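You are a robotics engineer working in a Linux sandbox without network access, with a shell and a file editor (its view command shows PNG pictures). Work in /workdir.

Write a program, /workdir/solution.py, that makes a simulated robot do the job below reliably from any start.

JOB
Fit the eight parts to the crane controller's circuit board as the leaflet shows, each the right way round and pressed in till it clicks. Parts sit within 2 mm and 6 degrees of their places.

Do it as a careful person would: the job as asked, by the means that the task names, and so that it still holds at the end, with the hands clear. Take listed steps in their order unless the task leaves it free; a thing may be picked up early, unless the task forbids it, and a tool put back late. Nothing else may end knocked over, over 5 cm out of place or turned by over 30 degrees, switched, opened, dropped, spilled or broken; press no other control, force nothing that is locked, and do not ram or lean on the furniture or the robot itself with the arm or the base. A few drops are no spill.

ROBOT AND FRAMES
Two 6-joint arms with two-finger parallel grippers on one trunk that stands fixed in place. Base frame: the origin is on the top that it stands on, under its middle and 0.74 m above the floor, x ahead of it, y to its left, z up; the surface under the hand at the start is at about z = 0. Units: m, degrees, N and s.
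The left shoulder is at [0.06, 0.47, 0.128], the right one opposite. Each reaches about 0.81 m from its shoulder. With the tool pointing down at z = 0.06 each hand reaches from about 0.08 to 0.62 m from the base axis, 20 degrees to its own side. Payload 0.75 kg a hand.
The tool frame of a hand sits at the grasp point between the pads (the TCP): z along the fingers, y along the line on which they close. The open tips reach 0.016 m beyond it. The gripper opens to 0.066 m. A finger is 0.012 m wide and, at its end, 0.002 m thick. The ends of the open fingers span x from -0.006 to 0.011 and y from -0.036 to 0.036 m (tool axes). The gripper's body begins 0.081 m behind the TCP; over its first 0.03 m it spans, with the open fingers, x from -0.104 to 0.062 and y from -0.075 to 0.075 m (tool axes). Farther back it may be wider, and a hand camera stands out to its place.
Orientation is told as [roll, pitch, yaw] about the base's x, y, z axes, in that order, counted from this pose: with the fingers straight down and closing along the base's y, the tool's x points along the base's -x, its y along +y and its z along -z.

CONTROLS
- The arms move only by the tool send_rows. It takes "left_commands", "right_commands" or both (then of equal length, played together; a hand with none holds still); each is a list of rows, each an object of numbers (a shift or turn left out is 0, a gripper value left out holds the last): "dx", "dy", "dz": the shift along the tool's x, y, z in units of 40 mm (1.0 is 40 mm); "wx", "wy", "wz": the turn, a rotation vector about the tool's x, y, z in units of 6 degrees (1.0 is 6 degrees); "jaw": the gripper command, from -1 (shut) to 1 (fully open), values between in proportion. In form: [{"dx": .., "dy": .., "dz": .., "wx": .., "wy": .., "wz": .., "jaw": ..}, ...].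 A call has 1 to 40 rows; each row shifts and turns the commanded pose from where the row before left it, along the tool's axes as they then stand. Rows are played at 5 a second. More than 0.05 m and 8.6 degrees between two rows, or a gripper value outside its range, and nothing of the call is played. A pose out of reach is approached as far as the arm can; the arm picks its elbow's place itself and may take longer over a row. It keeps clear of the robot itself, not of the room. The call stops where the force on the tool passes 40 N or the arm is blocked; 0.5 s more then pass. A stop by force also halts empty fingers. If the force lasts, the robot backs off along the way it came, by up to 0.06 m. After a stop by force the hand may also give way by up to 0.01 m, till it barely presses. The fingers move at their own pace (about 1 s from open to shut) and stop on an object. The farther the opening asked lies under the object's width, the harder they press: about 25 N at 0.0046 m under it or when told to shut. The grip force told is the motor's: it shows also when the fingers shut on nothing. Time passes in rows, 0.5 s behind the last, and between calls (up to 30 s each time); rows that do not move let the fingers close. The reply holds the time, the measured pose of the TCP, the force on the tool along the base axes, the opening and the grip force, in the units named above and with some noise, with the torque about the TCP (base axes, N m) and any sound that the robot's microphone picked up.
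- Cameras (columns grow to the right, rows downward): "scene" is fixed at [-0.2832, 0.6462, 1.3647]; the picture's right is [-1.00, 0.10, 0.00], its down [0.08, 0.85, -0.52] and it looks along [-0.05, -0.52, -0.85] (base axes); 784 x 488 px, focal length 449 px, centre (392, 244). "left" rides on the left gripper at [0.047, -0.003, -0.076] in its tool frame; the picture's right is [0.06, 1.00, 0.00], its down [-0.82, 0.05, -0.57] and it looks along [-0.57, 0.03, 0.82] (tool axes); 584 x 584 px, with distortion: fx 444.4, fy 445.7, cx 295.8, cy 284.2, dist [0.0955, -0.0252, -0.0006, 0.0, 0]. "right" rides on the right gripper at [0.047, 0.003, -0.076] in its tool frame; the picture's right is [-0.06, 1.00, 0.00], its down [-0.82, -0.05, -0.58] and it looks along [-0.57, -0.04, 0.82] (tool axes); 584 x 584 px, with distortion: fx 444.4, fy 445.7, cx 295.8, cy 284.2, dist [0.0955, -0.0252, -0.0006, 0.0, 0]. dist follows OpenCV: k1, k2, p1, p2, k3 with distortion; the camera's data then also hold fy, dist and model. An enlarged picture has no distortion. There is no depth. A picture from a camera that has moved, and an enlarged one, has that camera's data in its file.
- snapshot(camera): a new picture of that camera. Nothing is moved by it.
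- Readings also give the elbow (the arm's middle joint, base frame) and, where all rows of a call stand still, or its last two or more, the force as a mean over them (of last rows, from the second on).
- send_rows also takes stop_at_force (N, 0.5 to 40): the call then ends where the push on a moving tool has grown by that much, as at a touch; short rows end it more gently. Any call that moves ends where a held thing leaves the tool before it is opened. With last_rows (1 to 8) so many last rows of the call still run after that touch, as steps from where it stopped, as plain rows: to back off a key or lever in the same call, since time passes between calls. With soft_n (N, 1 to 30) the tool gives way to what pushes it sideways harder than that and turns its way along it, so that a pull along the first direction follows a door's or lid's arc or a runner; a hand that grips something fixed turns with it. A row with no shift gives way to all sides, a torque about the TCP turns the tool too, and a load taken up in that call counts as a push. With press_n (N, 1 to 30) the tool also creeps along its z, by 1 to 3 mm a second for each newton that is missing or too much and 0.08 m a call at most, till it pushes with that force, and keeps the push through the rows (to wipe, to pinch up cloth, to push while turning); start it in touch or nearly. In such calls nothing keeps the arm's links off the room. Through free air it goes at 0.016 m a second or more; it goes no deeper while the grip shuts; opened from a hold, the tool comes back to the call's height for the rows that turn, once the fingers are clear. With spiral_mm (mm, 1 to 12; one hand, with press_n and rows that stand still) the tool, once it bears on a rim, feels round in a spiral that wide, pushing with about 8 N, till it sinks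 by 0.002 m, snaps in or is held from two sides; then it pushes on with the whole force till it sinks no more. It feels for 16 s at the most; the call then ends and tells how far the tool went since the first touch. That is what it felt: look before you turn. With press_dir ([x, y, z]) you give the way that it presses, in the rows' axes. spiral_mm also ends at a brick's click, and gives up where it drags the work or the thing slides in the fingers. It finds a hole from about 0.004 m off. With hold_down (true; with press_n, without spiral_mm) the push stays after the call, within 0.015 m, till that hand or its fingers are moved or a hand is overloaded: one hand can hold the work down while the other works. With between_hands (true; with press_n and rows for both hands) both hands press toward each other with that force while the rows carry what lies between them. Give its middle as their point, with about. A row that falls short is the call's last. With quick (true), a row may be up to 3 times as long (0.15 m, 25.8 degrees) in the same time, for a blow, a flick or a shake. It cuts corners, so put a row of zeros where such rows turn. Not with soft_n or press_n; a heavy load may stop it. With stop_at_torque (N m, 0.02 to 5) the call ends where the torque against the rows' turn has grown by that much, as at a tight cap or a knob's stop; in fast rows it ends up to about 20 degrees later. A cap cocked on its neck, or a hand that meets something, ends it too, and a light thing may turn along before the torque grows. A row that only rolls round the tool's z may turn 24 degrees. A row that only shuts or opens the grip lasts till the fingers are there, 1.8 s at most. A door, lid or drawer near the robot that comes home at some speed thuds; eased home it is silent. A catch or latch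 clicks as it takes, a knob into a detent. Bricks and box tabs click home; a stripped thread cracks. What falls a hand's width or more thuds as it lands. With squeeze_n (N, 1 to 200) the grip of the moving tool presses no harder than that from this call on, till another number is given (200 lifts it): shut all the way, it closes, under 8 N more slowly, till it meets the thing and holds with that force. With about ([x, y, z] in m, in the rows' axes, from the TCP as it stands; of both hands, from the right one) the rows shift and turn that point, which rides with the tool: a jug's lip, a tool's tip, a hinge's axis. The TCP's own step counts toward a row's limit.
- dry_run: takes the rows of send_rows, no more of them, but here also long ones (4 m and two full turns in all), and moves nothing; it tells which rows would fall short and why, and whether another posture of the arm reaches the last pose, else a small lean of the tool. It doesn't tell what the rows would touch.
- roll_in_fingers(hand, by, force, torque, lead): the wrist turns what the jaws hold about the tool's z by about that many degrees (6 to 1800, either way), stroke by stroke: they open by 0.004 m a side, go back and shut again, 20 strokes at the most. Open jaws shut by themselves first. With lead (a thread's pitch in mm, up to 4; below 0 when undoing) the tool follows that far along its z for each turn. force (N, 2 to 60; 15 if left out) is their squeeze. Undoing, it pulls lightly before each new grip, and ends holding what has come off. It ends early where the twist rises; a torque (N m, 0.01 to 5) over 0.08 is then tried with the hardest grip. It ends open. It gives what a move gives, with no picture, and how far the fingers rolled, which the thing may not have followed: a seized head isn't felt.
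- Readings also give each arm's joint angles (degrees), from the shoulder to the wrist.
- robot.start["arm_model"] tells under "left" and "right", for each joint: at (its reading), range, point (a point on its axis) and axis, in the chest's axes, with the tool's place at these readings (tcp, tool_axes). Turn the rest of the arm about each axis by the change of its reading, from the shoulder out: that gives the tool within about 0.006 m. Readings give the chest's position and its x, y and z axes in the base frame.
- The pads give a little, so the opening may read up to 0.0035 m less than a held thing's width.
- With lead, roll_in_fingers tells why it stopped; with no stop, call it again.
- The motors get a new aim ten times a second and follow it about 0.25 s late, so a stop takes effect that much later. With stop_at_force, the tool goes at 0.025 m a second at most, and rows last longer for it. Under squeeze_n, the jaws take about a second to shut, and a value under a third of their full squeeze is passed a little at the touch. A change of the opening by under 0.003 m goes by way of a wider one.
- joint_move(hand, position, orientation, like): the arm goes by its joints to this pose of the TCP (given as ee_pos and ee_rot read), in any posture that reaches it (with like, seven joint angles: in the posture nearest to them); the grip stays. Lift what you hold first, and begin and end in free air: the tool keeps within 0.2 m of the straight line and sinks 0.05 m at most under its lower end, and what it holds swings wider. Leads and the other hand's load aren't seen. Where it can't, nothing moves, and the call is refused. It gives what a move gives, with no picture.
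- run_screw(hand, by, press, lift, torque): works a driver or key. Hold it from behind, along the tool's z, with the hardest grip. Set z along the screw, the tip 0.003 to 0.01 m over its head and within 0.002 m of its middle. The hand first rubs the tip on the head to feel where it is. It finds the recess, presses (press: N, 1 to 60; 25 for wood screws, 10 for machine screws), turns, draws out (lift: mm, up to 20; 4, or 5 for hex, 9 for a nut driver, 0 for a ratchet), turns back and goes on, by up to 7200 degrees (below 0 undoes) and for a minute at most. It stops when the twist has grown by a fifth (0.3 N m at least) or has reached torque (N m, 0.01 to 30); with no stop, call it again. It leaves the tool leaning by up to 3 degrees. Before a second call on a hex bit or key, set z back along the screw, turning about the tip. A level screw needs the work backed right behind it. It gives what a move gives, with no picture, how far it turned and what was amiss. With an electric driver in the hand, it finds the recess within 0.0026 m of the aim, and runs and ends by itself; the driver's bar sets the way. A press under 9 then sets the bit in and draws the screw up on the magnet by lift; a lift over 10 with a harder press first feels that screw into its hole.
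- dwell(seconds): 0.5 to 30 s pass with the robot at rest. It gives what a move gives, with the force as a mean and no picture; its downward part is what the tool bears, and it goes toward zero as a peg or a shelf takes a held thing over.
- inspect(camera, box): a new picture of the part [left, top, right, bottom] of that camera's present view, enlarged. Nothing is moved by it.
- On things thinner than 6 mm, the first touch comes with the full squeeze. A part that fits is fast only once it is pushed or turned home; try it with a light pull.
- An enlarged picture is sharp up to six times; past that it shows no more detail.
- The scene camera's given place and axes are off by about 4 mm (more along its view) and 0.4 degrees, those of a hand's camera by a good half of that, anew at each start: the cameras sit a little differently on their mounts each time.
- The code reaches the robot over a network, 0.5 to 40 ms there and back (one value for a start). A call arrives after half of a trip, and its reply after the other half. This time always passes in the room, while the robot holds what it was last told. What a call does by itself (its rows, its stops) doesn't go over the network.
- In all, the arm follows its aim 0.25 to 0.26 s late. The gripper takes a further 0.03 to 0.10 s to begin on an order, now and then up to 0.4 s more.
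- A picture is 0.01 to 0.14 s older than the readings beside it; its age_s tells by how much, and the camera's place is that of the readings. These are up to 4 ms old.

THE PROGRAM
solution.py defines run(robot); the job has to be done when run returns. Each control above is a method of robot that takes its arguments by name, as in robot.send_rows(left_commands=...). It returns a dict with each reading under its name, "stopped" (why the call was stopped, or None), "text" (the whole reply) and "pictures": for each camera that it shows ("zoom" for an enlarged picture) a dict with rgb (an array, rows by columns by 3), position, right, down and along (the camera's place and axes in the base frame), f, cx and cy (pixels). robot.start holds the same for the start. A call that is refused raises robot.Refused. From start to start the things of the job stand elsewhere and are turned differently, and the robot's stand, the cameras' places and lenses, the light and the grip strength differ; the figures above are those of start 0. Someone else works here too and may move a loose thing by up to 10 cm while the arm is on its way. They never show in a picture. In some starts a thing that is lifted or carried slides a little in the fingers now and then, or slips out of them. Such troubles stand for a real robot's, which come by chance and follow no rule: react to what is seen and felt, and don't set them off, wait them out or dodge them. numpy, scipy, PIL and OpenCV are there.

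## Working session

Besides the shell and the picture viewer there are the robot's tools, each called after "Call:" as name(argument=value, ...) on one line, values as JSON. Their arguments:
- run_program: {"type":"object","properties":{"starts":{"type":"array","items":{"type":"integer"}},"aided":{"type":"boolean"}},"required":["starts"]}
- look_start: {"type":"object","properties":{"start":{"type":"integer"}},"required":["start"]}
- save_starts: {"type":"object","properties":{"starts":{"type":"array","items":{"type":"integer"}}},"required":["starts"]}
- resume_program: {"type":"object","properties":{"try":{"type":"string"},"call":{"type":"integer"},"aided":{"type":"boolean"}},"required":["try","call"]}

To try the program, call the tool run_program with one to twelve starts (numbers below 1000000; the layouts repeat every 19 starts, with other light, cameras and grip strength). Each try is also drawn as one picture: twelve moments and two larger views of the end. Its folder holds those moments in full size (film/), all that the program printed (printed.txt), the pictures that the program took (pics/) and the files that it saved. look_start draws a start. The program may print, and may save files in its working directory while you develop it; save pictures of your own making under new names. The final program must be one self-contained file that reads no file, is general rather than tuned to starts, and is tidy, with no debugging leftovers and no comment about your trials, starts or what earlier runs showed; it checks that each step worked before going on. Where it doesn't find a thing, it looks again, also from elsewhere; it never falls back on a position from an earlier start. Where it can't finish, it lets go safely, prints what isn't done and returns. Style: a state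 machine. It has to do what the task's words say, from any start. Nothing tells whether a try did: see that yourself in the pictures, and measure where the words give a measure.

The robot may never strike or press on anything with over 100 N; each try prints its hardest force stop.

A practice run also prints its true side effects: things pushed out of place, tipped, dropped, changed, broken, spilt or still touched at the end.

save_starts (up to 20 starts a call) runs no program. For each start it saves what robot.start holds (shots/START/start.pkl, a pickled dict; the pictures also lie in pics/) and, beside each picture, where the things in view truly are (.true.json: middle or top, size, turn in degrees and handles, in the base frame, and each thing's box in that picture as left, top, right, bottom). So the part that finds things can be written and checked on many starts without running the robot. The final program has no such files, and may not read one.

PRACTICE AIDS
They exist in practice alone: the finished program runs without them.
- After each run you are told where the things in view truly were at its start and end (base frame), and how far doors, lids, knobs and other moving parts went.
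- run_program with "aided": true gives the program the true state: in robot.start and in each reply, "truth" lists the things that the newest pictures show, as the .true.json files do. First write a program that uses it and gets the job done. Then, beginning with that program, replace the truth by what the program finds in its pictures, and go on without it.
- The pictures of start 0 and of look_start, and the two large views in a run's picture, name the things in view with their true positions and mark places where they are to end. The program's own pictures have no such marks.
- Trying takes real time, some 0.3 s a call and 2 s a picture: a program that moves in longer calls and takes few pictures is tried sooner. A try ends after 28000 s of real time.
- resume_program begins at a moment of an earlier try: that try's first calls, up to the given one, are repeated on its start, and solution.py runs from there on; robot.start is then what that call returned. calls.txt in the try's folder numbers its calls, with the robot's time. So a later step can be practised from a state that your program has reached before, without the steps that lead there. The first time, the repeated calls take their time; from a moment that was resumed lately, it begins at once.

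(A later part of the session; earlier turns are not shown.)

```bash
cd /workdir; ls; ls runs | tail -20; wc -l src/*.py; df -h /workdir | tail -1; free -m
```

```text
dev
pics
runs
shots
solution.py
src
start0
v
019_start2
019_start4
019_start7
019_start8
019_start9
020_start10
020_start11
020_start12
020_start13
020_start15
020_start5
021_start13
022_start13
023_start13
024_start1
024_start11
024_start16
024_start17
024_start18
024_start2
   160 src/a_geom.py
   182 src/b_model.py
   291 src/c_vision.py
   326 src/d_arm.py
   215 src/e_parts.py
   263 src/f_room.py
   255 src/g_plan.py
   516 src/h_job.py
  2208 total
/dev/vda        252G  4.0G   78G   5% /
               total        used        free      shared  buff/cache   available
Mem:            3984         356        3283          13         574        3628
Swap:              0           0           0
```

```bash
cd /workdir; cat src/h_job.py
```

```text
# ---------------------------------------------------------------- the job

PATIENCE = 12


class Job:
    """The state machine. Each state is a method that returns the next one.

    thing: what is being examined or handled. held: its pose in the tool frame while it is gripped.
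    venture: the tool pose that is being tried, to be shunned if that goes wrong.
    last_seen: a place round which a lost part is to be looked for.
    """

    def __init__(self, robot):
        self.robot, self.room = robot, Room()
        self.arms = [Arm(robot, side) for side in ("right", "left")]
        self.active, self.parked = self.arms[0], set()
        self.candidates, self.blanks, self.last_seen = [], [], None
        self.scans = self.searches = self.reviews = 0
        self.setbacks = self.turns = self.misses = self.presses = 0
        self.slot = self.thing = self.plan = self.held = self.seat = self.venture = None
        self.aim, self.board_lost = np.zeros(3), False

    # -- getting about

    def move(self, arm, goal, pace=40.0):
        """Goes to these joint angles by a clear way, and backs off if it is stopped."""
        load = None if self.held is None else carry(self.held, self.slot.kind.hull)
        path = [arm.q] + route(self.room, arm, goal, self.room.blocks(), load)
        try:
            arm.follow(path[1:], pace, rest=1)
        except Trouble:
            detours = [norm(a - arm.q) + norm(b - arm.q) - norm(b - a) for a, b in zip(path, path[1:])]
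            back = path[np.argmin(detours)] - arm.q
            arm.follow([arm.q + back * 8 / max(np.abs(back).max(), 8)], 15.0)
            raise

    def park(self, arm):
        if arm not in self.parked:
            self.move(arm, arm.solve(pose(DOWN, [200, np.copysign(400, arm.pivots[0, 1]), 250]))[0])
            self.parked.add(arm)

    def travel(self, arm, goal, pace=40.0):
        for other in self.arms:
            if other is not arm:
                self.park(other)
        self.active = arm
        self.parked.discard(arm)
        self.move(arm, goal, pace)

    def go_look(self, arms, point, bearing, leans, distances, keep_from=()):
        """Brings the first of these arms that can do it to look at a point, and returns that arm."""
        for arm in arms * 2:
            q = viewpoint(self.room, arm, point, bearing, leans, distances, keep_from)
            if q is not None:
                arm.asked = OPEN
                try:
                    self.travel(arm, q)
                    return arm
                except Trouble as trouble:
                    print("Setback:", trouble)
                    DEBUG.say("TROUBLE", trouble)  #DBG
                    self.room.failures.append(arm.forward(q))
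        return None

    def arms_for(self, point):
        return sorted(self.arms, key=lambda arm: norm(point - arm.pivots[1]) - 120 * (arm is self.active))

    # -- looking

    def sight_board(self, arm, picture, search):
        """Finds the board in a picture and calibrates the arms by it. Tells if it was found."""
        room = self.room
        starts = ([] if room.board is None else [room.board]) + (board_guesses(picture) if search else [])
        fit = max((Fit(room.board_shape, [picture], start).by_edges(9, 6, 4, 2, 1) for start in starts),
                  key=lambda tried: tried.support)
        DEBUG.note("board", pose=fit.pose, quality=fit.quality, count=fit.count)  #DBG
        DEBUG.say("sight_board", fit.quality, fit.count)  #DBG
        if fit.quality < 0.32 or fit.count < 500:
            return False
        arm.note_sighting(picture, fit)
        if room.board is None:
            room.board = pose(spin(heading(fit.pose[:3, 0]) * Z), [*fit.pose[:2, 3], BOARD_HEIGHT])
        room.board = calibrate(self.arms, room.board, False)
        room.refresh()
        return True

    def scan(self, points, turns):
        """Wide pictures of these places, each by the nearer arm, turned so far from straight out."""
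        pictures = []
        for point, turn in itertools.product(points, turns):
            arms = sorted(self.arms, key=lambda arm: norm(point - arm.pivots[1]))
            arm = self.go_look(arms, point, heading(point - arms[0].pivots[1]) + turn, (-10, 0, -20), (330, 300))
            if arm:
                pictures.append(arm.snapshot())
                DEBUG.note("survey", scan=self.scans)  #DBG
        self.scans += 1
        return pictures

    def take_candidates(self, pictures, near=None):
        found = [new for new in find_things(pictures, self.room)
                 if all(norm(new.point - thing.point) > thing.kind.radius + 6 for thing in self.room.things)]
        for new in found:
            new.merit *= 0.3 ** sum(norm(new.point - blank) < 25 for blank in self.blanks)
            if near is not None:
                new.merit *= 1 + 3 * np.exp(-(norm((new.point - near)[:2]) / 70) ** 2)
        found += [old for old in self.candidates if all(
            norm(old.point - new.point) > 25 or new.merit < old.merit / 4 for new in found)]
        self.candidates = sorted(found, key=lambda thing: -thing.merit)
        DEBUG.say("candidates", *["%s %s %.2f" % (t.kind.colour, t.point.round()[:2], t.merit) for t in self.candidates[:11]])  #DBG

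    def wanted(self, kinds, examined=False):
        """How many parts of these kinds are neither fitted nor known (nor examined)."""
        return (sum(slot.kind in kinds and not slot.filled for slot in self.room.slots)
                - sum(thing.kind in kinds and (thing.pose is not None or not examined)
                      for thing in self.room.things))

    def study(self, thing):
        """What a thing is and how it lies, seen from two sides or more. None if it is no part."""
        kinds = [kind for kind in look_alikes(thing.kind) if self.wanted([kind], True) > 0]
        arms, point, pictures, bearings, best = self.arms_for(thing.point), thing.point, [], [], None
        while kinds and len(pictures) < 4:
            if best is None:
                arm = self.go_look(arms, point, None, (15, 5, 25, -10), (170, 200, 150), bearings)
            else:
                side = heading(best.pose[:3, 1]) + 180 * (len(pictures) % 2)
                arm = self.go_look(arms, point, side, (25, 15, 5), (140, 170))
            if arm is None:
                break
            arms = [arm]
            pictures.append(arm.close_up(point, thing.kind.radius + 28))
            bearings.append(heading(pictures[-1].camera[:3, 2]))
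            if len(pictures) > 1:
                seen = [recognise(kind, pictures[-3:], point, self.room) for kind in kinds]
                likeliest = max(seen, key=lambda sighting: sighting.merit)
                DEBUG.sighted(seen, likeliest, thing, self, pictures, kinds)  #DBG
                if likeliest.merit < 110 or likeliest.quality < 0.45:
                    break
                best, kinds, point = likeliest, [likeliest.kind], carry(likeliest.pose, likeliest.kind.centre)
                if best.lead > (25 if len(pictures) == 2 else 12):
                    break
        return best

    def sight_held(self, picture):
        """Finds the part between the fingers."""
        arm, kind = self.plan.arm, self.slot.kind
        if not -4.5 < arm.width - self.plan.width < 2:
            raise Trouble(f"the {kind.name} is not gripped as meant")
        seen = relocate(kind, picture, arm.tool @ self.held, (2, 8, 2, 3, 0.7, 3), arm.tool[:3, :3])
        DEBUG.note("part", kind=kind.name, pose=seen.pose, quality=seen.quality, expected=arm.tool @ self.held, what="held")  #DBG
        DEBUG.say("held", seen.quality, seen.merit, step_between(self.held, inv(arm.tool) @ seen.pose))  #DBG
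        if seen.quality < 0.3:
            raise Trouble(f"the {kind.name} is not to be seen in the hand")
        self.held = inv(arm.tool) @ seen.pose

    def sight_seat(self, picture, seat):
        """Where a picture of the board shows this seat to be."""
        room, fits = self.room, []
        for move in np.vstack([np.zeros(3), np.eye(3), -np.eye(3)]):
            fit = Fit(room.board_shape, [picture], room.board, (0.3, 0.3, 0.6, 3, 3, 3))
            fit.pose = shift(2.5 * move) @ room.board
            fits.append(fit.by_edges(4, 2.5, 1.5, 0.8, 0.5))
            if fit.quality > 0.4:
                break
        fit = max(fits, key=lambda tried: tried.quality)
        DEBUG.note("hover", pose=fit.pose, quality=fit.quality, count=fit.count, filled=[s.filled for s in room.slots])  #DBG
        DEBUG.say("board", fit.quality, fit.count, step_between(seat, fit.pose @ inv(room.board) @ seat))  #DBG
        self.board_lost = fit.quality < 0.26
        if self.board_lost:
            raise Trouble("the board is not to be seen")
        return fit.pose @ inv(room.board) @ seat

    def measure(self):
        """Finds, in one picture, the part in the hand and its seat."""
        arm = self.plan.arm
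        picture = arm.snapshot()
        self.sight_held(picture)
        self.seat = self.sight_seat(picture.without([carry(arm.tool @ self.held, self.slot.kind.hull)]),
                                    self.plan.goal)

    def off_seat(self):
        """The turn and shift by which the part in the hand is off its seat."""
        return step_between(self.seat, self.plan.arm.tool @ self.held)

    def sight_fitted(self, kind, picture, seat, quality=0.3):
        """The turn and shift by which a part is off this seat. None if it is not in that slot."""
        seen = relocate(kind, picture, seat, (5, 5, 2, 1, 1, 2))
        off = step_between(seat, seen.pose)
        DEBUG.note("part", kind=kind.name, pose=seen.pose, quality=seen.quality, expected=seat, what="check")  #DBG
        DEBUG.say("checked", kind.name[:5], seen.quality, off, self.slot and self.slot.clicked, DEBUG.true_near("", seat[:3, 3]))  #DBG
        return off if seen.quality > quality and norm(off[3:5]) < 2.5 else None

    def bear_down(self, arm, over, clicks):
        """Presses harder step by step till after a click."""
        further = 0
        for force in range(7, 36, 4):
            further += arm.clicks > clicks
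            arm.push(over, force)
            DEBUG.say("push", force, step_between(over, arm.tool, TIP), arm.force, arm.reply.get("heard"))  #DBG
            if further and force > 20 or arm.force[2] > 30:
                break
        arm.relax()
        self.slot.clicked |= arm.clicks > clicks

    # -- states

    def start(self):
        for arm in self.arms:
            picture = Picture(self.robot.start["pictures"][arm.side], np.eye(4))
            arm.plain_mount = finger_mount(picture, arm.plain_mount, arm.width)[0]
        return self.find_board

    def find_board(self):
        for y, bearing in ((-60, 40), (100, 60), (-220, 20), (-60, 120), (100, 120)):
            arm = self.go_look(self.arms[:1], np.array([240.0, y, 25]), bearing, (0,), (330, 300))
            if arm and self.sight_board(arm, arm.snapshot(), True):
                return self.calibrate_arms
        return self.finish

    def regain_board(self):
        """Looks if the board is still in its place. If not, all is found anew."""
        room, self.board_lost = self.room, False
        middle = room.board[:3, 3]
        arm = self.go_look(self.arms_for(middle), middle, None, (0, -10), (270, 300))
        if arm:
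            fit = Fit(room.board_shape, [arm.snapshot()], room.board).by_edges(6, 4, 2, 1)
            if fit.quality > 0.32 and norm(step_between(room.board, fit.pose)[2:5]) < 3.5:
                return self.take_stock
        room.board, room.things, self.candidates, self.last_seen, self.scans = None, [], [], None, 0
        for arm in self.arms:
            arm.sightings = []
        return self.find_board

    def calibrate_arms(self):
        for arm in self.arms:
            out, pictures = heading(self.room.board[:3, 3] - arm.pivots[1]), []
            for turn, lean, distance in ((0, -15, 300), (70, 10, 270), (140, -10, 220), (0, 15, 200),
                                         (-70, 0, 240), (-140, -10, 220)):
                if self.go_look([arm], self.room.board[:3, 3], out + turn, (lean, 0), (distance, 270)):
                    pictures.append(arm.snapshot())
                    self.sight_board(arm, pictures[-1], len(arm.sightings) < 3)
            arm.gains = arm.gains * white_balance(pictures)
            DEBUG.say(arm.side, len(arm.sightings), arm.errors, arm.gains, self.room.board[:3, 3])  #DBG
        return self.survey

    def survey(self):
        room = self.room
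        places = [(-90, -130), (-90, 130), (-270, 130), (-270, -130), (90, -130), (90, 130), (270, 130), (270, -130)]
        pictures = self.scan(carry(room.board, np.c_[places, np.zeros(8)]), [(0, 70, -70, 140)[self.scans % 4]])
        if room.leaflet is None:
            room.leaflet, room.cloths = find_leaflet(pictures, room.board), find_cloths(pictures, room)
            room.refresh()
        self.take_candidates(pictures)
        return self.take_stock

    def search(self):
        """Looks round the place where a part was last seen, and failing that over the whole table."""
        if self.last_seen is None:
            self.searches += 1
            return self.survey if self.searches < 6 else self.finish
        point, self.last_seen = self.last_seen, None
        self.take_candidates(self.scan([point], (-80, 0, 80)), point)
        return self.take_stock

    def take_stock(self):
        """Goes on to examine a thing, to search for one, or to fit the next part."""
        room = self.room
        self.slot = next((slot for slot in room.slots if not slot.filled), None)
        if self.slot is None:
            return self.review if self.reviews < 2 else self.finish
        if self.last_seen is not None:
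            return self.search
        for thing in list(self.candidates):
            if self.wanted(look_alikes(thing.kind)) > 0 and thing.merit > 0.05 / (1 + self.searches):
                room.things.append(thing)
                self.candidates.remove(thing)
        unknown = [thing for thing in room.things if thing.pose is None]
        if unknown:
            self.thing = min(unknown, key=lambda thing: norm(thing.point - self.active.pivots[1]))
            return self.examine
        at_hand = any(thing.kind is self.slot.kind for thing in room.things)
        return self.choose if at_hand and (self.wanted(KINDS) <= 0 or self.scans > 2) else self.search

    def examine(self):
        thing, seen = self.thing, self.study(self.thing)
        if seen:
            thing.kind = seen.kind
            leeway = 1 if self.room.over_board(seen.pose[:3, 3]) > 0 else 6
            thing.settle(shift(-np.clip(self.room.hovering(seen.kind, seen.pose), -leeway, leeway) * Z) @ seen.pose)
            plan, thing.put_by = thing.put_by, None
            if plan and moves_to_stand(thing.pose[2, :3]) > moves_to_stand(plan.resting[2, :3]):
                self.room.vain.append(plan.goal[2, :3])
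        else:
            self.room.things.remove(thing)
            self.blanks.append(thing.point)
            self.last_seen = thing.point if thing.merit > 0.4 else None
        return self.take_stock

    def choose(self):
        things = [thing for thing in self.room.things if thing.kind is self.slot.kind]
        seat = self.room.board @ self.slot.seat
        self.turns += 1
        if self.turns > 2 * PATIENCE:
            return self.finish
        for thing in things:
            if norm(thing.pose[:3, 3] - seat[:3, 3]) < 4.5 and thing.kind.apart(thing.pose[:3, :3], seat[:3, :3]) < 15:
                self.room.things.remove(thing)
                return self.revisit
        self.slot.clicked = False
        self.thing = min(things, key=lambda thing: angle(thing.pose[:3, 2], Z))
        self.plan = choose_plan(self.room, self.arms, self.thing, self.slot)
        if self.plan is None:
            raise Trouble(f"there is no way to take the {self.slot.kind.name}")
        DEBUG.planned(self)  #DBG
        DEBUG.checkpoint(self)  #DBG
        return self.pick

    def pick(self):
        plan, arm, thing, kind = self.plan, self.plan.arm, self.thing, self.thing.kind
        arm.asked, self.venture = plan.opening, plan.start @ plan.grasp
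        self.travel(arm, arm.reach(plan.start @ plan.grasp @ shift(-BACK * Z)))
        seen = relocate(kind, arm.close_up(thing.point, kind.radius + 22), plan.start, (1.5, 1.5, 4, 5, 5, 5))
        moved = step_between(plan.start, seen.pose, kind.centre)
        DEBUG.note("part", kind=kind.name, pose=seen.pose, quality=seen.quality, expected=plan.start, what="pick")  #DBG
        DEBUG.say("relocated", seen.quality, seen.merit, moved)  #DBG
        if seen.quality < 0.4 or norm(moved) > 14:
            self.venture = self.venture if seen.quality > 0.25 else None
            raise Trouble(f"the {kind.name} is not where it was")
        goal = seen.pose @ plan.grasp
        for tolerance in (1.3, 1.8, 2.4):
            miss = arm.dip(goal, -BACK * goal[:3, 2], 0.8)[3:] @ goal[:3, :3]
            DEBUG.say("reach", miss, arm.force)  #DBG
            if norm(miss * [1, 0.5, 0.8]) < tolerance or norm(miss) > 12:
                break
        if norm(miss) > 6:
            raise Trouble(f"the fingers don't get round the {kind.name}")
        arm.grip(0)
        DEBUG.say("gripped", arm.width, plan.width)  #DBG
        held = inv(arm.tool) @ seen.pose
        self.held = shift(-carry(held, carry(plan.grasp, TIP))[1] * Y) @ held
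        self.room.things.remove(thing)
        arm.slide(35 * Z)
        self.sight_held(arm.close_up(carry(arm.tool @ self.held, kind.centre), kind.radius + 14))
        self.venture = None
        return self.line_up if plan.fits else self.put_down

    def put_down(self):
        plan, arm, kind = self.plan, self.plan.arm, self.slot.kind
        self.venture = plan.goal @ inv(self.held)
        self.travel(arm, arm.reach(shift(30 * Z) @ self.venture), 25.0)
        miss = arm.dip(shift(-4 * Z) @ self.venture, 34 * Z, 3.0, False)
        DEBUG.say("down", miss, arm.force)  #DBG
        if miss[5] < 2.5:
            arm.push(arm.tool, 7)
        arm.relax()
        self.held, self.venture, self.thing = None, None, Thing(kind, carry(plan.resting, kind.centre))
        self.thing.put_by = plan
        self.room.things.append(self.thing)
        arm.grip(min(plan.width + 12, OPEN))
        arm.slide(BACK * unit(0.3 * Z - arm.tool[:3, 2]))
        return self.take_stock

    def line_up(self):
        """Brings the part over its slot and sees exactly how it hangs there."""
        plan, arm = self.plan, self.plan.arm
        hover = shift((self.slot.mouth + 10) * Z) @ plan.goal @ inv(self.held)
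        self.travel(arm, arm.reach(shift(30 * Z) @ hover), 25.0)
        arm.dip(hover, 30 * Z, 1.5)
        self.measure()
        self.aim, self.misses = np.zeros(3), 0
        return self.insert

    def insert(self):
        """Lowers the part into its slot and presses it home. Tries again if it lands beside it."""
        arm, slot, clicks = self.plan.arm, self.slot, self.plan.arm.clicks
        tool = self.plan.goal @ inv(self.held)
        if (self.misses > 5 or angle(tool[:3, 2], -Z) > 16 or arm.solve(tool, arm.q)[1] < 3
                or self.room.clearance(tool, arm.width, self.room.fixed) < -3):
            raise Trouble(f"the {slot.kind.name} doesn't go in as it is held")
        arm.dip(shift(self.aim + (slot.mouth - 5) * Z) @ self.seat @ inv(self.held), 30 * Z, 0.35, False)
        off = self.off_seat()
        DEBUG.say("dipped", off, arm.force, arm.reply.get("heard"))  #DBG
        if norm(off[3:5]) < 1.6 or slot.takes(off):
            self.bear_down(arm, self.seat @ inv(self.held), clicks)
            if not slot.clicked:
                self.measure()
                DEBUG.say("pressed", self.off_seat())  #DBG
            if slot.clicked or slot.takes(self.off_seat()):
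                return self.let_go
        self.misses += 1
        self.aim[:2] -= 0.6 * np.clip(off[3:5], -2, 2)
        arm.slide((slot.mouth + 8) * Z)
        self.measure()
        return self.insert

    def let_go(self):
        arm, self.held, self.presses = self.plan.arm, None, 0
        self.last_seen = self.seat[:3, 3]
        arm.grip(self.plan.width + 9)
        arm.slide(36 * Z)
        return self.check

    def revisit(self):
        """Brings a hand over a part that stands in its slot. Pulling it out would lift the board."""
        seat = self.room.board @ self.slot.seat
        arm, self.presses, self.last_seen = self.arms_for(seat[:3, 3])[0], 0, seat[:3, 3]
        yaws = spin(np.outer(np.arange(0, 360, 90), Z))
        tools = seat @ pose(yaws @ DOWN, (self.slot.kind.top + 30) * Z - yaws @ DOWN @ TIP)
        q, margin = arm.solve(tools)
        view = self.room.over_board(tools[:, :3, 3] + 55 * tools[:, :3, 0])
        cramped = self.room.clearance(shift(-33 * Z) @ tools, 0, self.room.fixed) < 0
        self.travel(arm, q[np.argmax(np.minimum(margin, 20) + np.clip(view, -20, 20) / 4 - 50 * cramped)])
        return self.check

    def check(self):
        """Sees that the part sits in its slot."""
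        arm, slot, seat = self.active, self.slot, self.room.board @ self.slot.seat
        arm.grip(OPEN)
        picture = arm.snapshot()
        self.seat = self.sight_seat(picture.without([carry(seat, slot.kind.hull)], 4), seat)
        off = self.sight_fitted(slot.kind, picture, self.seat)
        if off is None:
            raise Trouble(f"the {slot.kind.name} is not to be seen in its slot")
        if slot.seats(off) and (slot.clicked or self.presses > 1):
            return self.tick_off
        if self.presses > 3:
            raise Trouble(f"the {slot.kind.name} doesn't go home")
        return self.press

    def press(self):
        """Presses on a part that stands in its slot, with the shut fingertips."""
        arm, kind, clicks = self.active, self.slot.kind, self.active.clicks
        self.presses += 1
        rot = align(arm.tool[:3, 2], -Z) @ arm.tool[:3, :3]
        arm.grip(0)
        goal = pose(rot, carry(self.seat, (kind.top - 3) * Z) - rot @ TIP)
        if norm(arm.dip(goal, 30 * Z, 0.5, False)[3:5]) < 2.5:
            self.bear_down(arm, goal, clicks)
        arm.slide(26 * Z)
        return self.check

    def tick_off(self):
        self.slot.filled, self.last_seen = True, None
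        self.room.failures, self.room.vain = [], []
        self.room.refresh()
        self.searches = self.setbacks = self.turns = 0
        return self.take_stock

    def review(self):
        """Looks over the finished board, and opens again each step whose part doesn't show there."""
        room, doubtful = self.room, self.room.slots
        middle, self.reviews = room.board[:3, 3], self.reviews + 1
        for bearing in (0, 90, -90):
            arm = doubtful and self.go_look(self.arms_for(middle), middle, bearing, (-15, -5, 5), (200, 230))
            if arm:
                picture = arm.close_up(middle, 100)
                board = self.sight_seat(picture, room.board)
                offs = [self.sight_fitted(slot.kind, picture, board @ slot.seat, 0.48) for slot in doubtful]
                doubtful = [slot for slot, off in zip(doubtful, offs) if off is None or not slot.seats(off)]
        for slot in doubtful:
            slot.filled = False
            room.things.append(Thing(slot.kind, carry(room.board @ slot.seat, slot.kind.centre)))
        room.refresh()
        return self.take_stock if doubtful else self.finish

    def recover(self):
        """After a setback: puts down what is in the hand, backs off, and forgets how the part lay."""
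        arm, room = self.active, self.room
        if self.venture is not None:
            room.failures.append(self.venture)
            self.venture = None
        if self.held is not None and arm.width > 5 and self.setbacks < PATIENCE + 3:
            arm.slide(20 * Z)
            plan = Plan(arm, arm.tool @ self.held, inv(self.held), arm.width + 1, arm.width + 12, 0)
            self.plan = Planner(room, [arm], None, self.slot, 2.0).laying(plan)
            if self.plan:
                return self.put_down
            arm.slide(-room.distance(carry(plan.start, self.slot.kind.hull), room.blocks(), 90).min() * Z)
        if self.held is not None:
            self.held, self.last_seen = None, arm.tool[:3, 3] * [1, 1, 0] + 20 * Z
            arm.grip(max(arm.width + 10, 30))
        elif self.thing in room.things:
            self.thing.pose = None
        if arm.tool[2, 3] < 90:
            arm.slide(40 * unit(Z - arm.tool[:3, 2]))
        if self.setbacks > PATIENCE:
            return self.finish
        if room.board is None or any(not arm.sightings for arm in self.arms):
            return self.find_board
        if self.board_lost:
            return self.regain_board
        return self.take_stock if self.scans else self.survey

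    def finish(self):
        for arm in sorted(self.arms, key=lambda arm: arm is not self.active):
            arm.asked = OPEN
            self.park(arm)
        return None


def run(robot):
    job = Job(robot)
    state = job.start
    job, state = DEBUG.resume(job, state)  #DBG
    while state and job.setbacks < PATIENCE + 6:
        DEBUG.say("--", state.__name__)  #DBG
        try:
            state = state()
        except Exception as trouble:
            print("Setback:", trouble)
            DEBUG.trouble(trouble, Trouble)  #DBG
            job.setbacks, state = job.setbacks + 1, job.recover
    undone = [slot.kind.name for slot in job.room.slots if not slot.filled]
    print("Not fitted: " + ", ".join(undone) if undone else "All eight parts are fitted.")
```

```bash
cd /workdir; cat src/a_geom.py src/b_model.py
```

```text
"""Fits the eight parts to the crane controller's circuit board.

Lengths are in mm, angles in degrees, and poses are 4 x 4 matrices in the base frame unless
their name says otherwise. The hand cameras find the board and the parts by laying solid
models over their pictures; the same sightings calibrate the arms. The state machine is Job.
"""
import copy
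import itertools

import cv2
import numpy as np
from scipy.fft import irfft2, rfft2
from scipy.optimize import least_squares
from scipy.spatial import ConvexHull
from scipy.spatial.transform import Rotation

# ---------------------------------------------------------------- geometry

X, Y, Z = np.eye(3)
DOWN = np.diag([-1.0, 1.0, -1.0])


def pose(rot=np.eye(3), pos=(0, 0, 0)):
    rot, pos = np.asarray(rot, float), np.asarray(pos, float)
    out = np.zeros(np.broadcast_shapes(rot.shape[:-2], pos.shape[:-1]) + (4, 4))
    out[..., :3, :3], out[..., :3, 3], out[..., 3, 3] = rot, pos, 1
    return out


def shift(pos):
    return pose(pos=pos)


inv = np.linalg.inv
norm = np.linalg.norm


def unit(v):
    return v / np.maximum(norm(v, axis=-1, keepdims=True), 1e-12)


def carry(m, points):
    """The points, given in the frame m, in the frame that m is given in."""
    return points @ m[:3, :3].T + m[:3, 3]


def carry_each(poses, points):
    return points @ np.swapaxes(poses[..., :3, :3], -1, -2) + poses[..., None, :3, 3]


def spin(vector):
    """Rotation matrices from rotation vectors."""
    vector = np.asarray(vector, float)
    flat = Rotation.from_rotvec(vector.reshape(-1, 3), degrees=True).as_matrix()
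    return flat.reshape(vector.shape + (3,))


def spin_of(rot):
    flat = Rotation.from_matrix(rot.reshape(-1, 3, 3)).as_rotvec(degrees=True)
    return flat.reshape(rot.shape[:-1])


def angle(a, b):
    return np.degrees(np.arccos(np.clip((unit(a) * unit(b)).sum(-1), -1, 1)))


def align(a, b):
    """The least rotation that takes the direction a to b."""
    axis = np.cross(a, b)
    if norm(axis) < 1e-9:
        axis = np.cross(a, [0.3, 0.5, 0.8])
    return spin(unit(axis) * angle(a, b))


def wrap(degrees):
    return (degrees + 180) % 360 - 180


def heading(v):
    return np.degrees(np.arctan2(v[..., 1], v[..., 0]))


def nudge(m, step, centre=(0, 0, 0)):
    """The pose m turned by step[:3] about its point `centre` and shifted by step[3:]."""
    pivot, rot = carry(m, np.asarray(centre, float)), spin(step[:3])
    return pose(rot, pivot + step[3:] - rot @ pivot) @ m


def step_between(a, b, centre=(0, 0, 0)):
    """The step by which nudge takes the pose a to b."""
    centre = np.asarray(centre, float)
    return np.r_[spin_of(b[:3, :3] @ a[:3, :3].T), carry(b, centre) - carry(a, centre)]


def between(a, b, count):
    """Poses along the straight line from a (left out) to b."""
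    step = step_between(a, b)
    return np.array([nudge(a, step * k / count) for k in range(1, count + 1)])


def ring(count):
    a = np.arange(count) * 2 * np.pi / count
    return np.c_[np.cos(a), np.sin(a)]


def box(x, y, length, width, low, high, material, chamfer=0):
    """A solid is the hull of some corners, with a material. The chamfer is at the foot."""
    layers = [(high, 0)] + ([(low + chamfer, 0), (low, chamfer)] if chamfer else [(low, 0)])
    return np.array([(x + a * (length / 2 - cut), y + b * (width / 2 - cut), z)
                     for z, cut in layers for a in (-1, 1) for b in (-1, 1)]), material


def cylinder(x, y, diameter, low, high, material, sides=12, chamfer=0):
    """The chamfer is at the top."""
    layers = [(low, 0)] + ([(high - chamfer, 0), (high, chamfer)] if chamfer else [(high, 0)])
    return np.vstack([np.c_[ring(sides) * (diameter / 2 - cut) + [x, y], np.full(sides, z)]
                      for z, cut in layers]), material


def planes_of(corners):
    planes = ConvexHull(corners).equations
    return planes[np.unique(planes.round(5), axis=0, return_index=True)[1]]


class Shape:
    """Convex solids, with points spread along their edges."""

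    def __init__(self, solids, spacing):
        self.solids = solids
        self.planes = [planes_of(corners) for corners, _ in solids]
        self.material = np.array([material for _, material in solids] + ["ground"])
        self.corners = np.vstack([corners for corners, _ in solids])
        self.centre = (self.corners.min(0) + self.corners.max(0)) / 2
        self.radius = norm(self.corners - self.centre, axis=1).max()
        points, along = [], []
        for corners, _ in solids:
            hull = ConvexHull(corners)
            for i, neighbours in enumerate(hull.neighbors):
                for j in neighbours[neighbours > i]:
                    if hull.equations[i, :3] @ hull.equations[j, :3] < 0.9999:
                        a, b = corners[np.intersect1d(hull.simplices[i], hull.simplices[j])]
                        count = max(1, round(norm(b - a) / spacing))
                        points += [a + (b - a) * (k + 0.5) / count for k in range(count)]
                        along += [b - a] * count
        self.points, self.along = np.array(points), unit(np.array(along))

    def cast(self, eye, rays):
        """Depth, solid (-1 for none) and face normal of what each ray meets first."""
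        depth, solid = np.full(len(rays), np.inf), np.full(len(rays), -1)
        normal = np.zeros((len(rays), 3))
        for k, planes in enumerate(self.planes):
            slope = planes[:, :3] @ rays.T
            slope[slope == 0] = 1e-12
            reach = -(planes[:, :3] @ eye + planes[:, 3])[:, None] / slope
            entries = np.where(slope < 0, reach, -np.inf)
            entry, leave = entries.max(0), np.where(slope > 0, reach, np.inf).min(0)
            hit = np.flatnonzero((entry < leave) & (entry < depth) & (entry > 0))
            depth[hit], solid[hit] = entry[hit], k
            normal[hit] = planes[entries[:, hit].argmax(0), :3]
        return depth, solid, normal


# ---------------------------------------------------------------- the kit

# The board's frame lies on the middle of its top, x along it toward the power socket.
# A part's frame lies under its middle, with the board's axes once it is fitted.
BOARD_HEIGHT = 24.6
WOOD_HEIGHT = 14.0
SOCKET_HEIGHT = 6.75


def headers(row, long, short, height=11.0):
    return [box(0, row, long, 5, 0, height, "black", 1.2),
            box(0, -row, short, 5, 0, height, "black", 1.2)]


def socket(x, y, length, width, wall=1.6):
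    return ([box(x, y + s * (width - wall) / 2, length, wall, 0, SOCKET_HEIGHT, "black")
             for s in (-1, 1)] +
            [box(x + s * (length - wall) / 2, y, wall, width - 2 * wall, 0, SOCKET_HEIGHT, "black")
             for s in (-1, 1)])


def header_sockets(x, y, row, long, short):
    return socket(x, y + row, long + 4.2, 9.2) + socket(x, y - row, short + 4.2, 9.2)


def power_socket(y):
    walls = [(65.35, 67.2, -12.15, 12.15), (67.2, 76.85, 10.3, 12.15), (67.2, 76.85, -12.15, -10.3),
             (76.85, 79.1, 2.8, 12.15), (76.85, 79.1, -12.15, -2.8), (79.1, 81, -12.15, 12.15)]
    return [box((a + b) / 2, y + (c + d) / 2, b - a, d - c, 0, SOCKET_HEIGHT, "green")
            for a, b, c, d in walls]


BOARD_SOLIDS = (
    [box(0, 0, 180, 110, -1.6, 0, "board"), box(0, 0, 194.2, 122.3, -10.6, -8.5, "metal")]
    + header_sockets(-55, -26, 10.5, 40, 26) + header_sockets(-55, 28, 10.5, 26, 16)
    + header_sockets(0, 28, 8.5, 20, 10) + header_sockets(0, -26, 8.5, 20, 10)
    + header_sockets(38, 28, 7, 14, 8) + power_socket(28) + socket(72, -26, 16.3, 19.3, 1.7)
    + [box(38, -26, 13.7, 13.7, 0, 6.9, "metal"), cylinder(38, -26, 6, 6.9, 17.6, "shaft", 12, 1.5)]
    + [cylinder(a * 85.2, b * 50.1, 5.3, 0, 1.3, "metal", 10) for a in (-1, 1) for b in (-1, 1)]
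    + [box(-78 + 9 * k, -3, 3.4, 1.8, 0, 0.2, "black") for k in range(18)])


class Kind(Shape):
    """A kind of part.

    colour: the material that it is told by. weight: its centre of gravity.
    twins: by how many turns about its z it looks and fits the same (0 for all).
    holds: for turning it over, (closing axis, width, x or y across, z) of places to pinch.
    grips: for fitting it, (closing axis, width, height of the fingertips).
    """

    def __init__(self, name, solids, colour, weight, holds, grips, twins=1):
        super().__init__(solids, 1.0)
        self.name, self.colour, self.weight = name, colour, np.array(weight, float)
        self.holds, self.grips, self.twins = holds, grips, twins
        self.materials = sorted(set(self.material[:-1]))
        self.marked = [m for m in self.materials if m not in ("metal", "white")]
        self.hull = self.corners[ConvexHull(self.corners).vertices]
        self.faces, self.top = planes_of(self.hull), self.corners[:, 2].max()
        self.outlines = None

    def come_to_rest(self, rot):
        """The rotation that the part, let go on the table, rolls into."""
        gaps = -(self.faces[:, :3] @ self.weight + self.faces[:, 3])
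        for _ in range(8):
            under = self.faces[(self.faces[:, :3] @ -rot[2] / gaps).argmax(), :3]
            if under @ -rot[2] > 1 - 1e-9:
                break
            rot = align(rot @ under, -Z) @ rot
        return rot

    def apart(self, a, b):
        """The angle between two rotations of the part, as far as it shows."""
        d = a.T @ b
        if self.twins == 0:
            return angle(d[2], Z)
        trace = max(np.trace(d), 2 * d[2, 2] - np.trace(d)) if self.twins == 2 else np.trace(d)
        return np.degrees(np.arccos(np.clip((trace - 1) / 2, -1, 1)))


SCREWS = (-7.7, -2.57, 2.57, 7.7)
PROCESSOR = Kind(
    "processor module",
    headers(10.5, 40, 26) + [
        box(0, 0, 51.7, 25.8, 11, 12.6, "blue"), box(6.1, 0, 19.7, 15.8, 12.6, 15.8, "metal"),
        box(-11, 0, 5.8, 5.8, 12.6, 13.4, "black"), box(-22.5, 0, 7, 8, 12.6, 15.5, "metal")],
    "blue", (0, 0.5, 9.5),
    holds=[(1, 26, u, 7.5) for u in (-7, 0, 7)] + [(0, 52, u, 11.8) for u in (-5, 0, 5)],
    grips=[(1, 26, 9.2)])
DISPLAY = Kind(
    "display module",
    headers(10.5, 26, 16) + [
        box(0, 0, 33.7, 25.8, 11, 12.6, "slate"), box(0, 0, 31, 16, 12.6, 20, "white"),
        box(0, 0, 29.8, 13.8, 20, 20.15, "black")],
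    "black", (0, 0.3, 12.5),
    holds=[(1, 26, 0, 8), (0, 34, 0, 11.8)],
    grips=[(1, 26, 9.2), (0, 31, 15.0)])
DRIVER = Kind(
    "motor driver",
    headers(8.5, 20, 10) + [box(0, 0, 21.8, 21.8, 11, 12.6, "red"), box(0, 0, 13.9, 13.9, 12.6, 15.4, "metal")]
    + [box(3.2 * k, 0, 1.2, 14, 15.4, 24, "metal") for k in range(-2, 3)],
    "red", (0, 0.5, 13),
    holds=[(1, 22, 0, 9.5), (0, 22, 0, 11.8)],
    grips=[(1, 22, 9.2), (0, 14, 16.0)])
RELAY = Kind(
    "relay",
    headers(7.1, 14, 8, 8.3) + [box(0, 0, 16.6, 20.6, 8.3, 26.9, "orange")],
    "orange", (0, 0, 16.5),
    holds=[(1, 21, 0, 17), (0, 17, 0, 17)],
    grips=[(1, 21, 14.5), (0, 17, 14.5)])
PLUG = Kind(
    "terminal plug",
    [box(0, 0, 8.8, 19.8, 0, 8.2, "green", 1), box(5.6, 0, 2.4, 5, 0.9, 8.2, "green"),
     box(0, 0, 15.7, 21.6, 8.2, 21.8, "green")]
    + [cylinder(-2, y, 3.6, 21.8, 22.5, "metal", 8) for y in SCREWS]
    + [box(7.95, y, 0.2, 3.3, 12.1, 16.4, "black") for y in SCREWS],
    "green", (0, 0, 12.5),
    holds=[(1, 22, 0, 14), (0, 16, 0, 14)],
    grips=[(1, 22, 12.0), (0, 16, 12.0)])
FUSE = Kind(
    "cartridge fuse",
    [box(0, 0, 11.7, 14.7, 0.1, 20.3, "rose", 1), box(0, 0, 12.8, 15.7, 20.3, 22, "white"),
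     box(0, 0, 2, 10, 22, 22.3, "metal")],
    "rose", (0, 0, 11.3),
    holds=[(1, 15, 0, 11), (0, 12, 0, 11)],
    grips=[(1, 15, 12.0), (0, 12, 12.0)], twins=2)
KNOB = Kind(
    "speed knob",
    [cylinder(0, 0, 19.9, 0, 14.6, "yellow", 24), cylinder(0, 0, 14.8, 14.6, 15, "black", 16),
     cylinder(0, 0, 6.4, -0.05, 0, "hole")],
    "yellow", (0, 0, 7.6),
    holds=[(1, 20, 0, 7.5)],
    grips=[(1, 20, 5.0)], twins=0)
KINDS = (PROCESSOR, DISPLAY, DRIVER, RELAY, PLUG, FUSE, KNOB)


def look_alikes(kind):
    """The kinds that can't be told from this one by their colour alone, itself included."""
    return next((family for family in ((DRIVER, FUSE), (RELAY, KNOB)) if kind in family), (kind,))


class Slot:
    """A place on the board. `mouth` is how far above its seat the part begins to enter."""

    def __init__(self, kind, x, y, z=0.4, mouth=SOCKET_HEIGHT - 0.4):
        self.kind, self.seat, self.mouth = kind, shift([x, y, z]), mouth
        self.clicked = self.filled = False

    def takes(self, off):
        """Whether a part that is this far off its seat has gone in, if not yet home."""
        return norm(off[:2]) < 10 and norm(off[3:5]) < 3 and off[5] < self.mouth - 2.2

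    def seats(self, off):
        """Whether a part that is this far off its seat is home. Its top shows best if it leans."""
        return norm((off[3:] + spin(off[:3]) @ (self.kind.top * Z))[:2]) < 1.4 and off[5] < 1.9


def leaflet_steps():
    return [Slot(PROCESSOR, -55, -26), Slot(DISPLAY, -55, 28), Slot(DRIVER, 0, 28),
            Slot(DRIVER, 0, -26), Slot(RELAY, 38, 28), Slot(PLUG, 72, 28), Slot(FUSE, 72, -26),
            Slot(KNOB, 38, -26, 8.6, 9.0)]


# ---------------------------------------------------------------- the gripper

TIP = np.array([3.3, 0.0, 16.0])
# Sections through a finger: z, least and greatest x, inner and outer y beyond half the opening.
FINGER = np.array([[16, -1.6, 8.3, -0.1, 1.6], [-14, -12.6, 14.4, 2.95, 14.1],
                   [-38, -26, 24, 4, 26], [-70, -28, 28, 4, 45]])


def finger_section(k, width, side):
    z, left, right, inner, outer = FINGER[k]
    return np.array([(x, side * (width / 2 + y), z)
                     for x, y in ((left, inner), (right, inner), (right, outer), (left, outer))])


def finger_solids(width):
    return [np.vstack([finger_section(k, width, side), finger_section(k + 1, width, side)])
            for side in (-1, 1) for k in range(len(FINGER) - 1)]
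```

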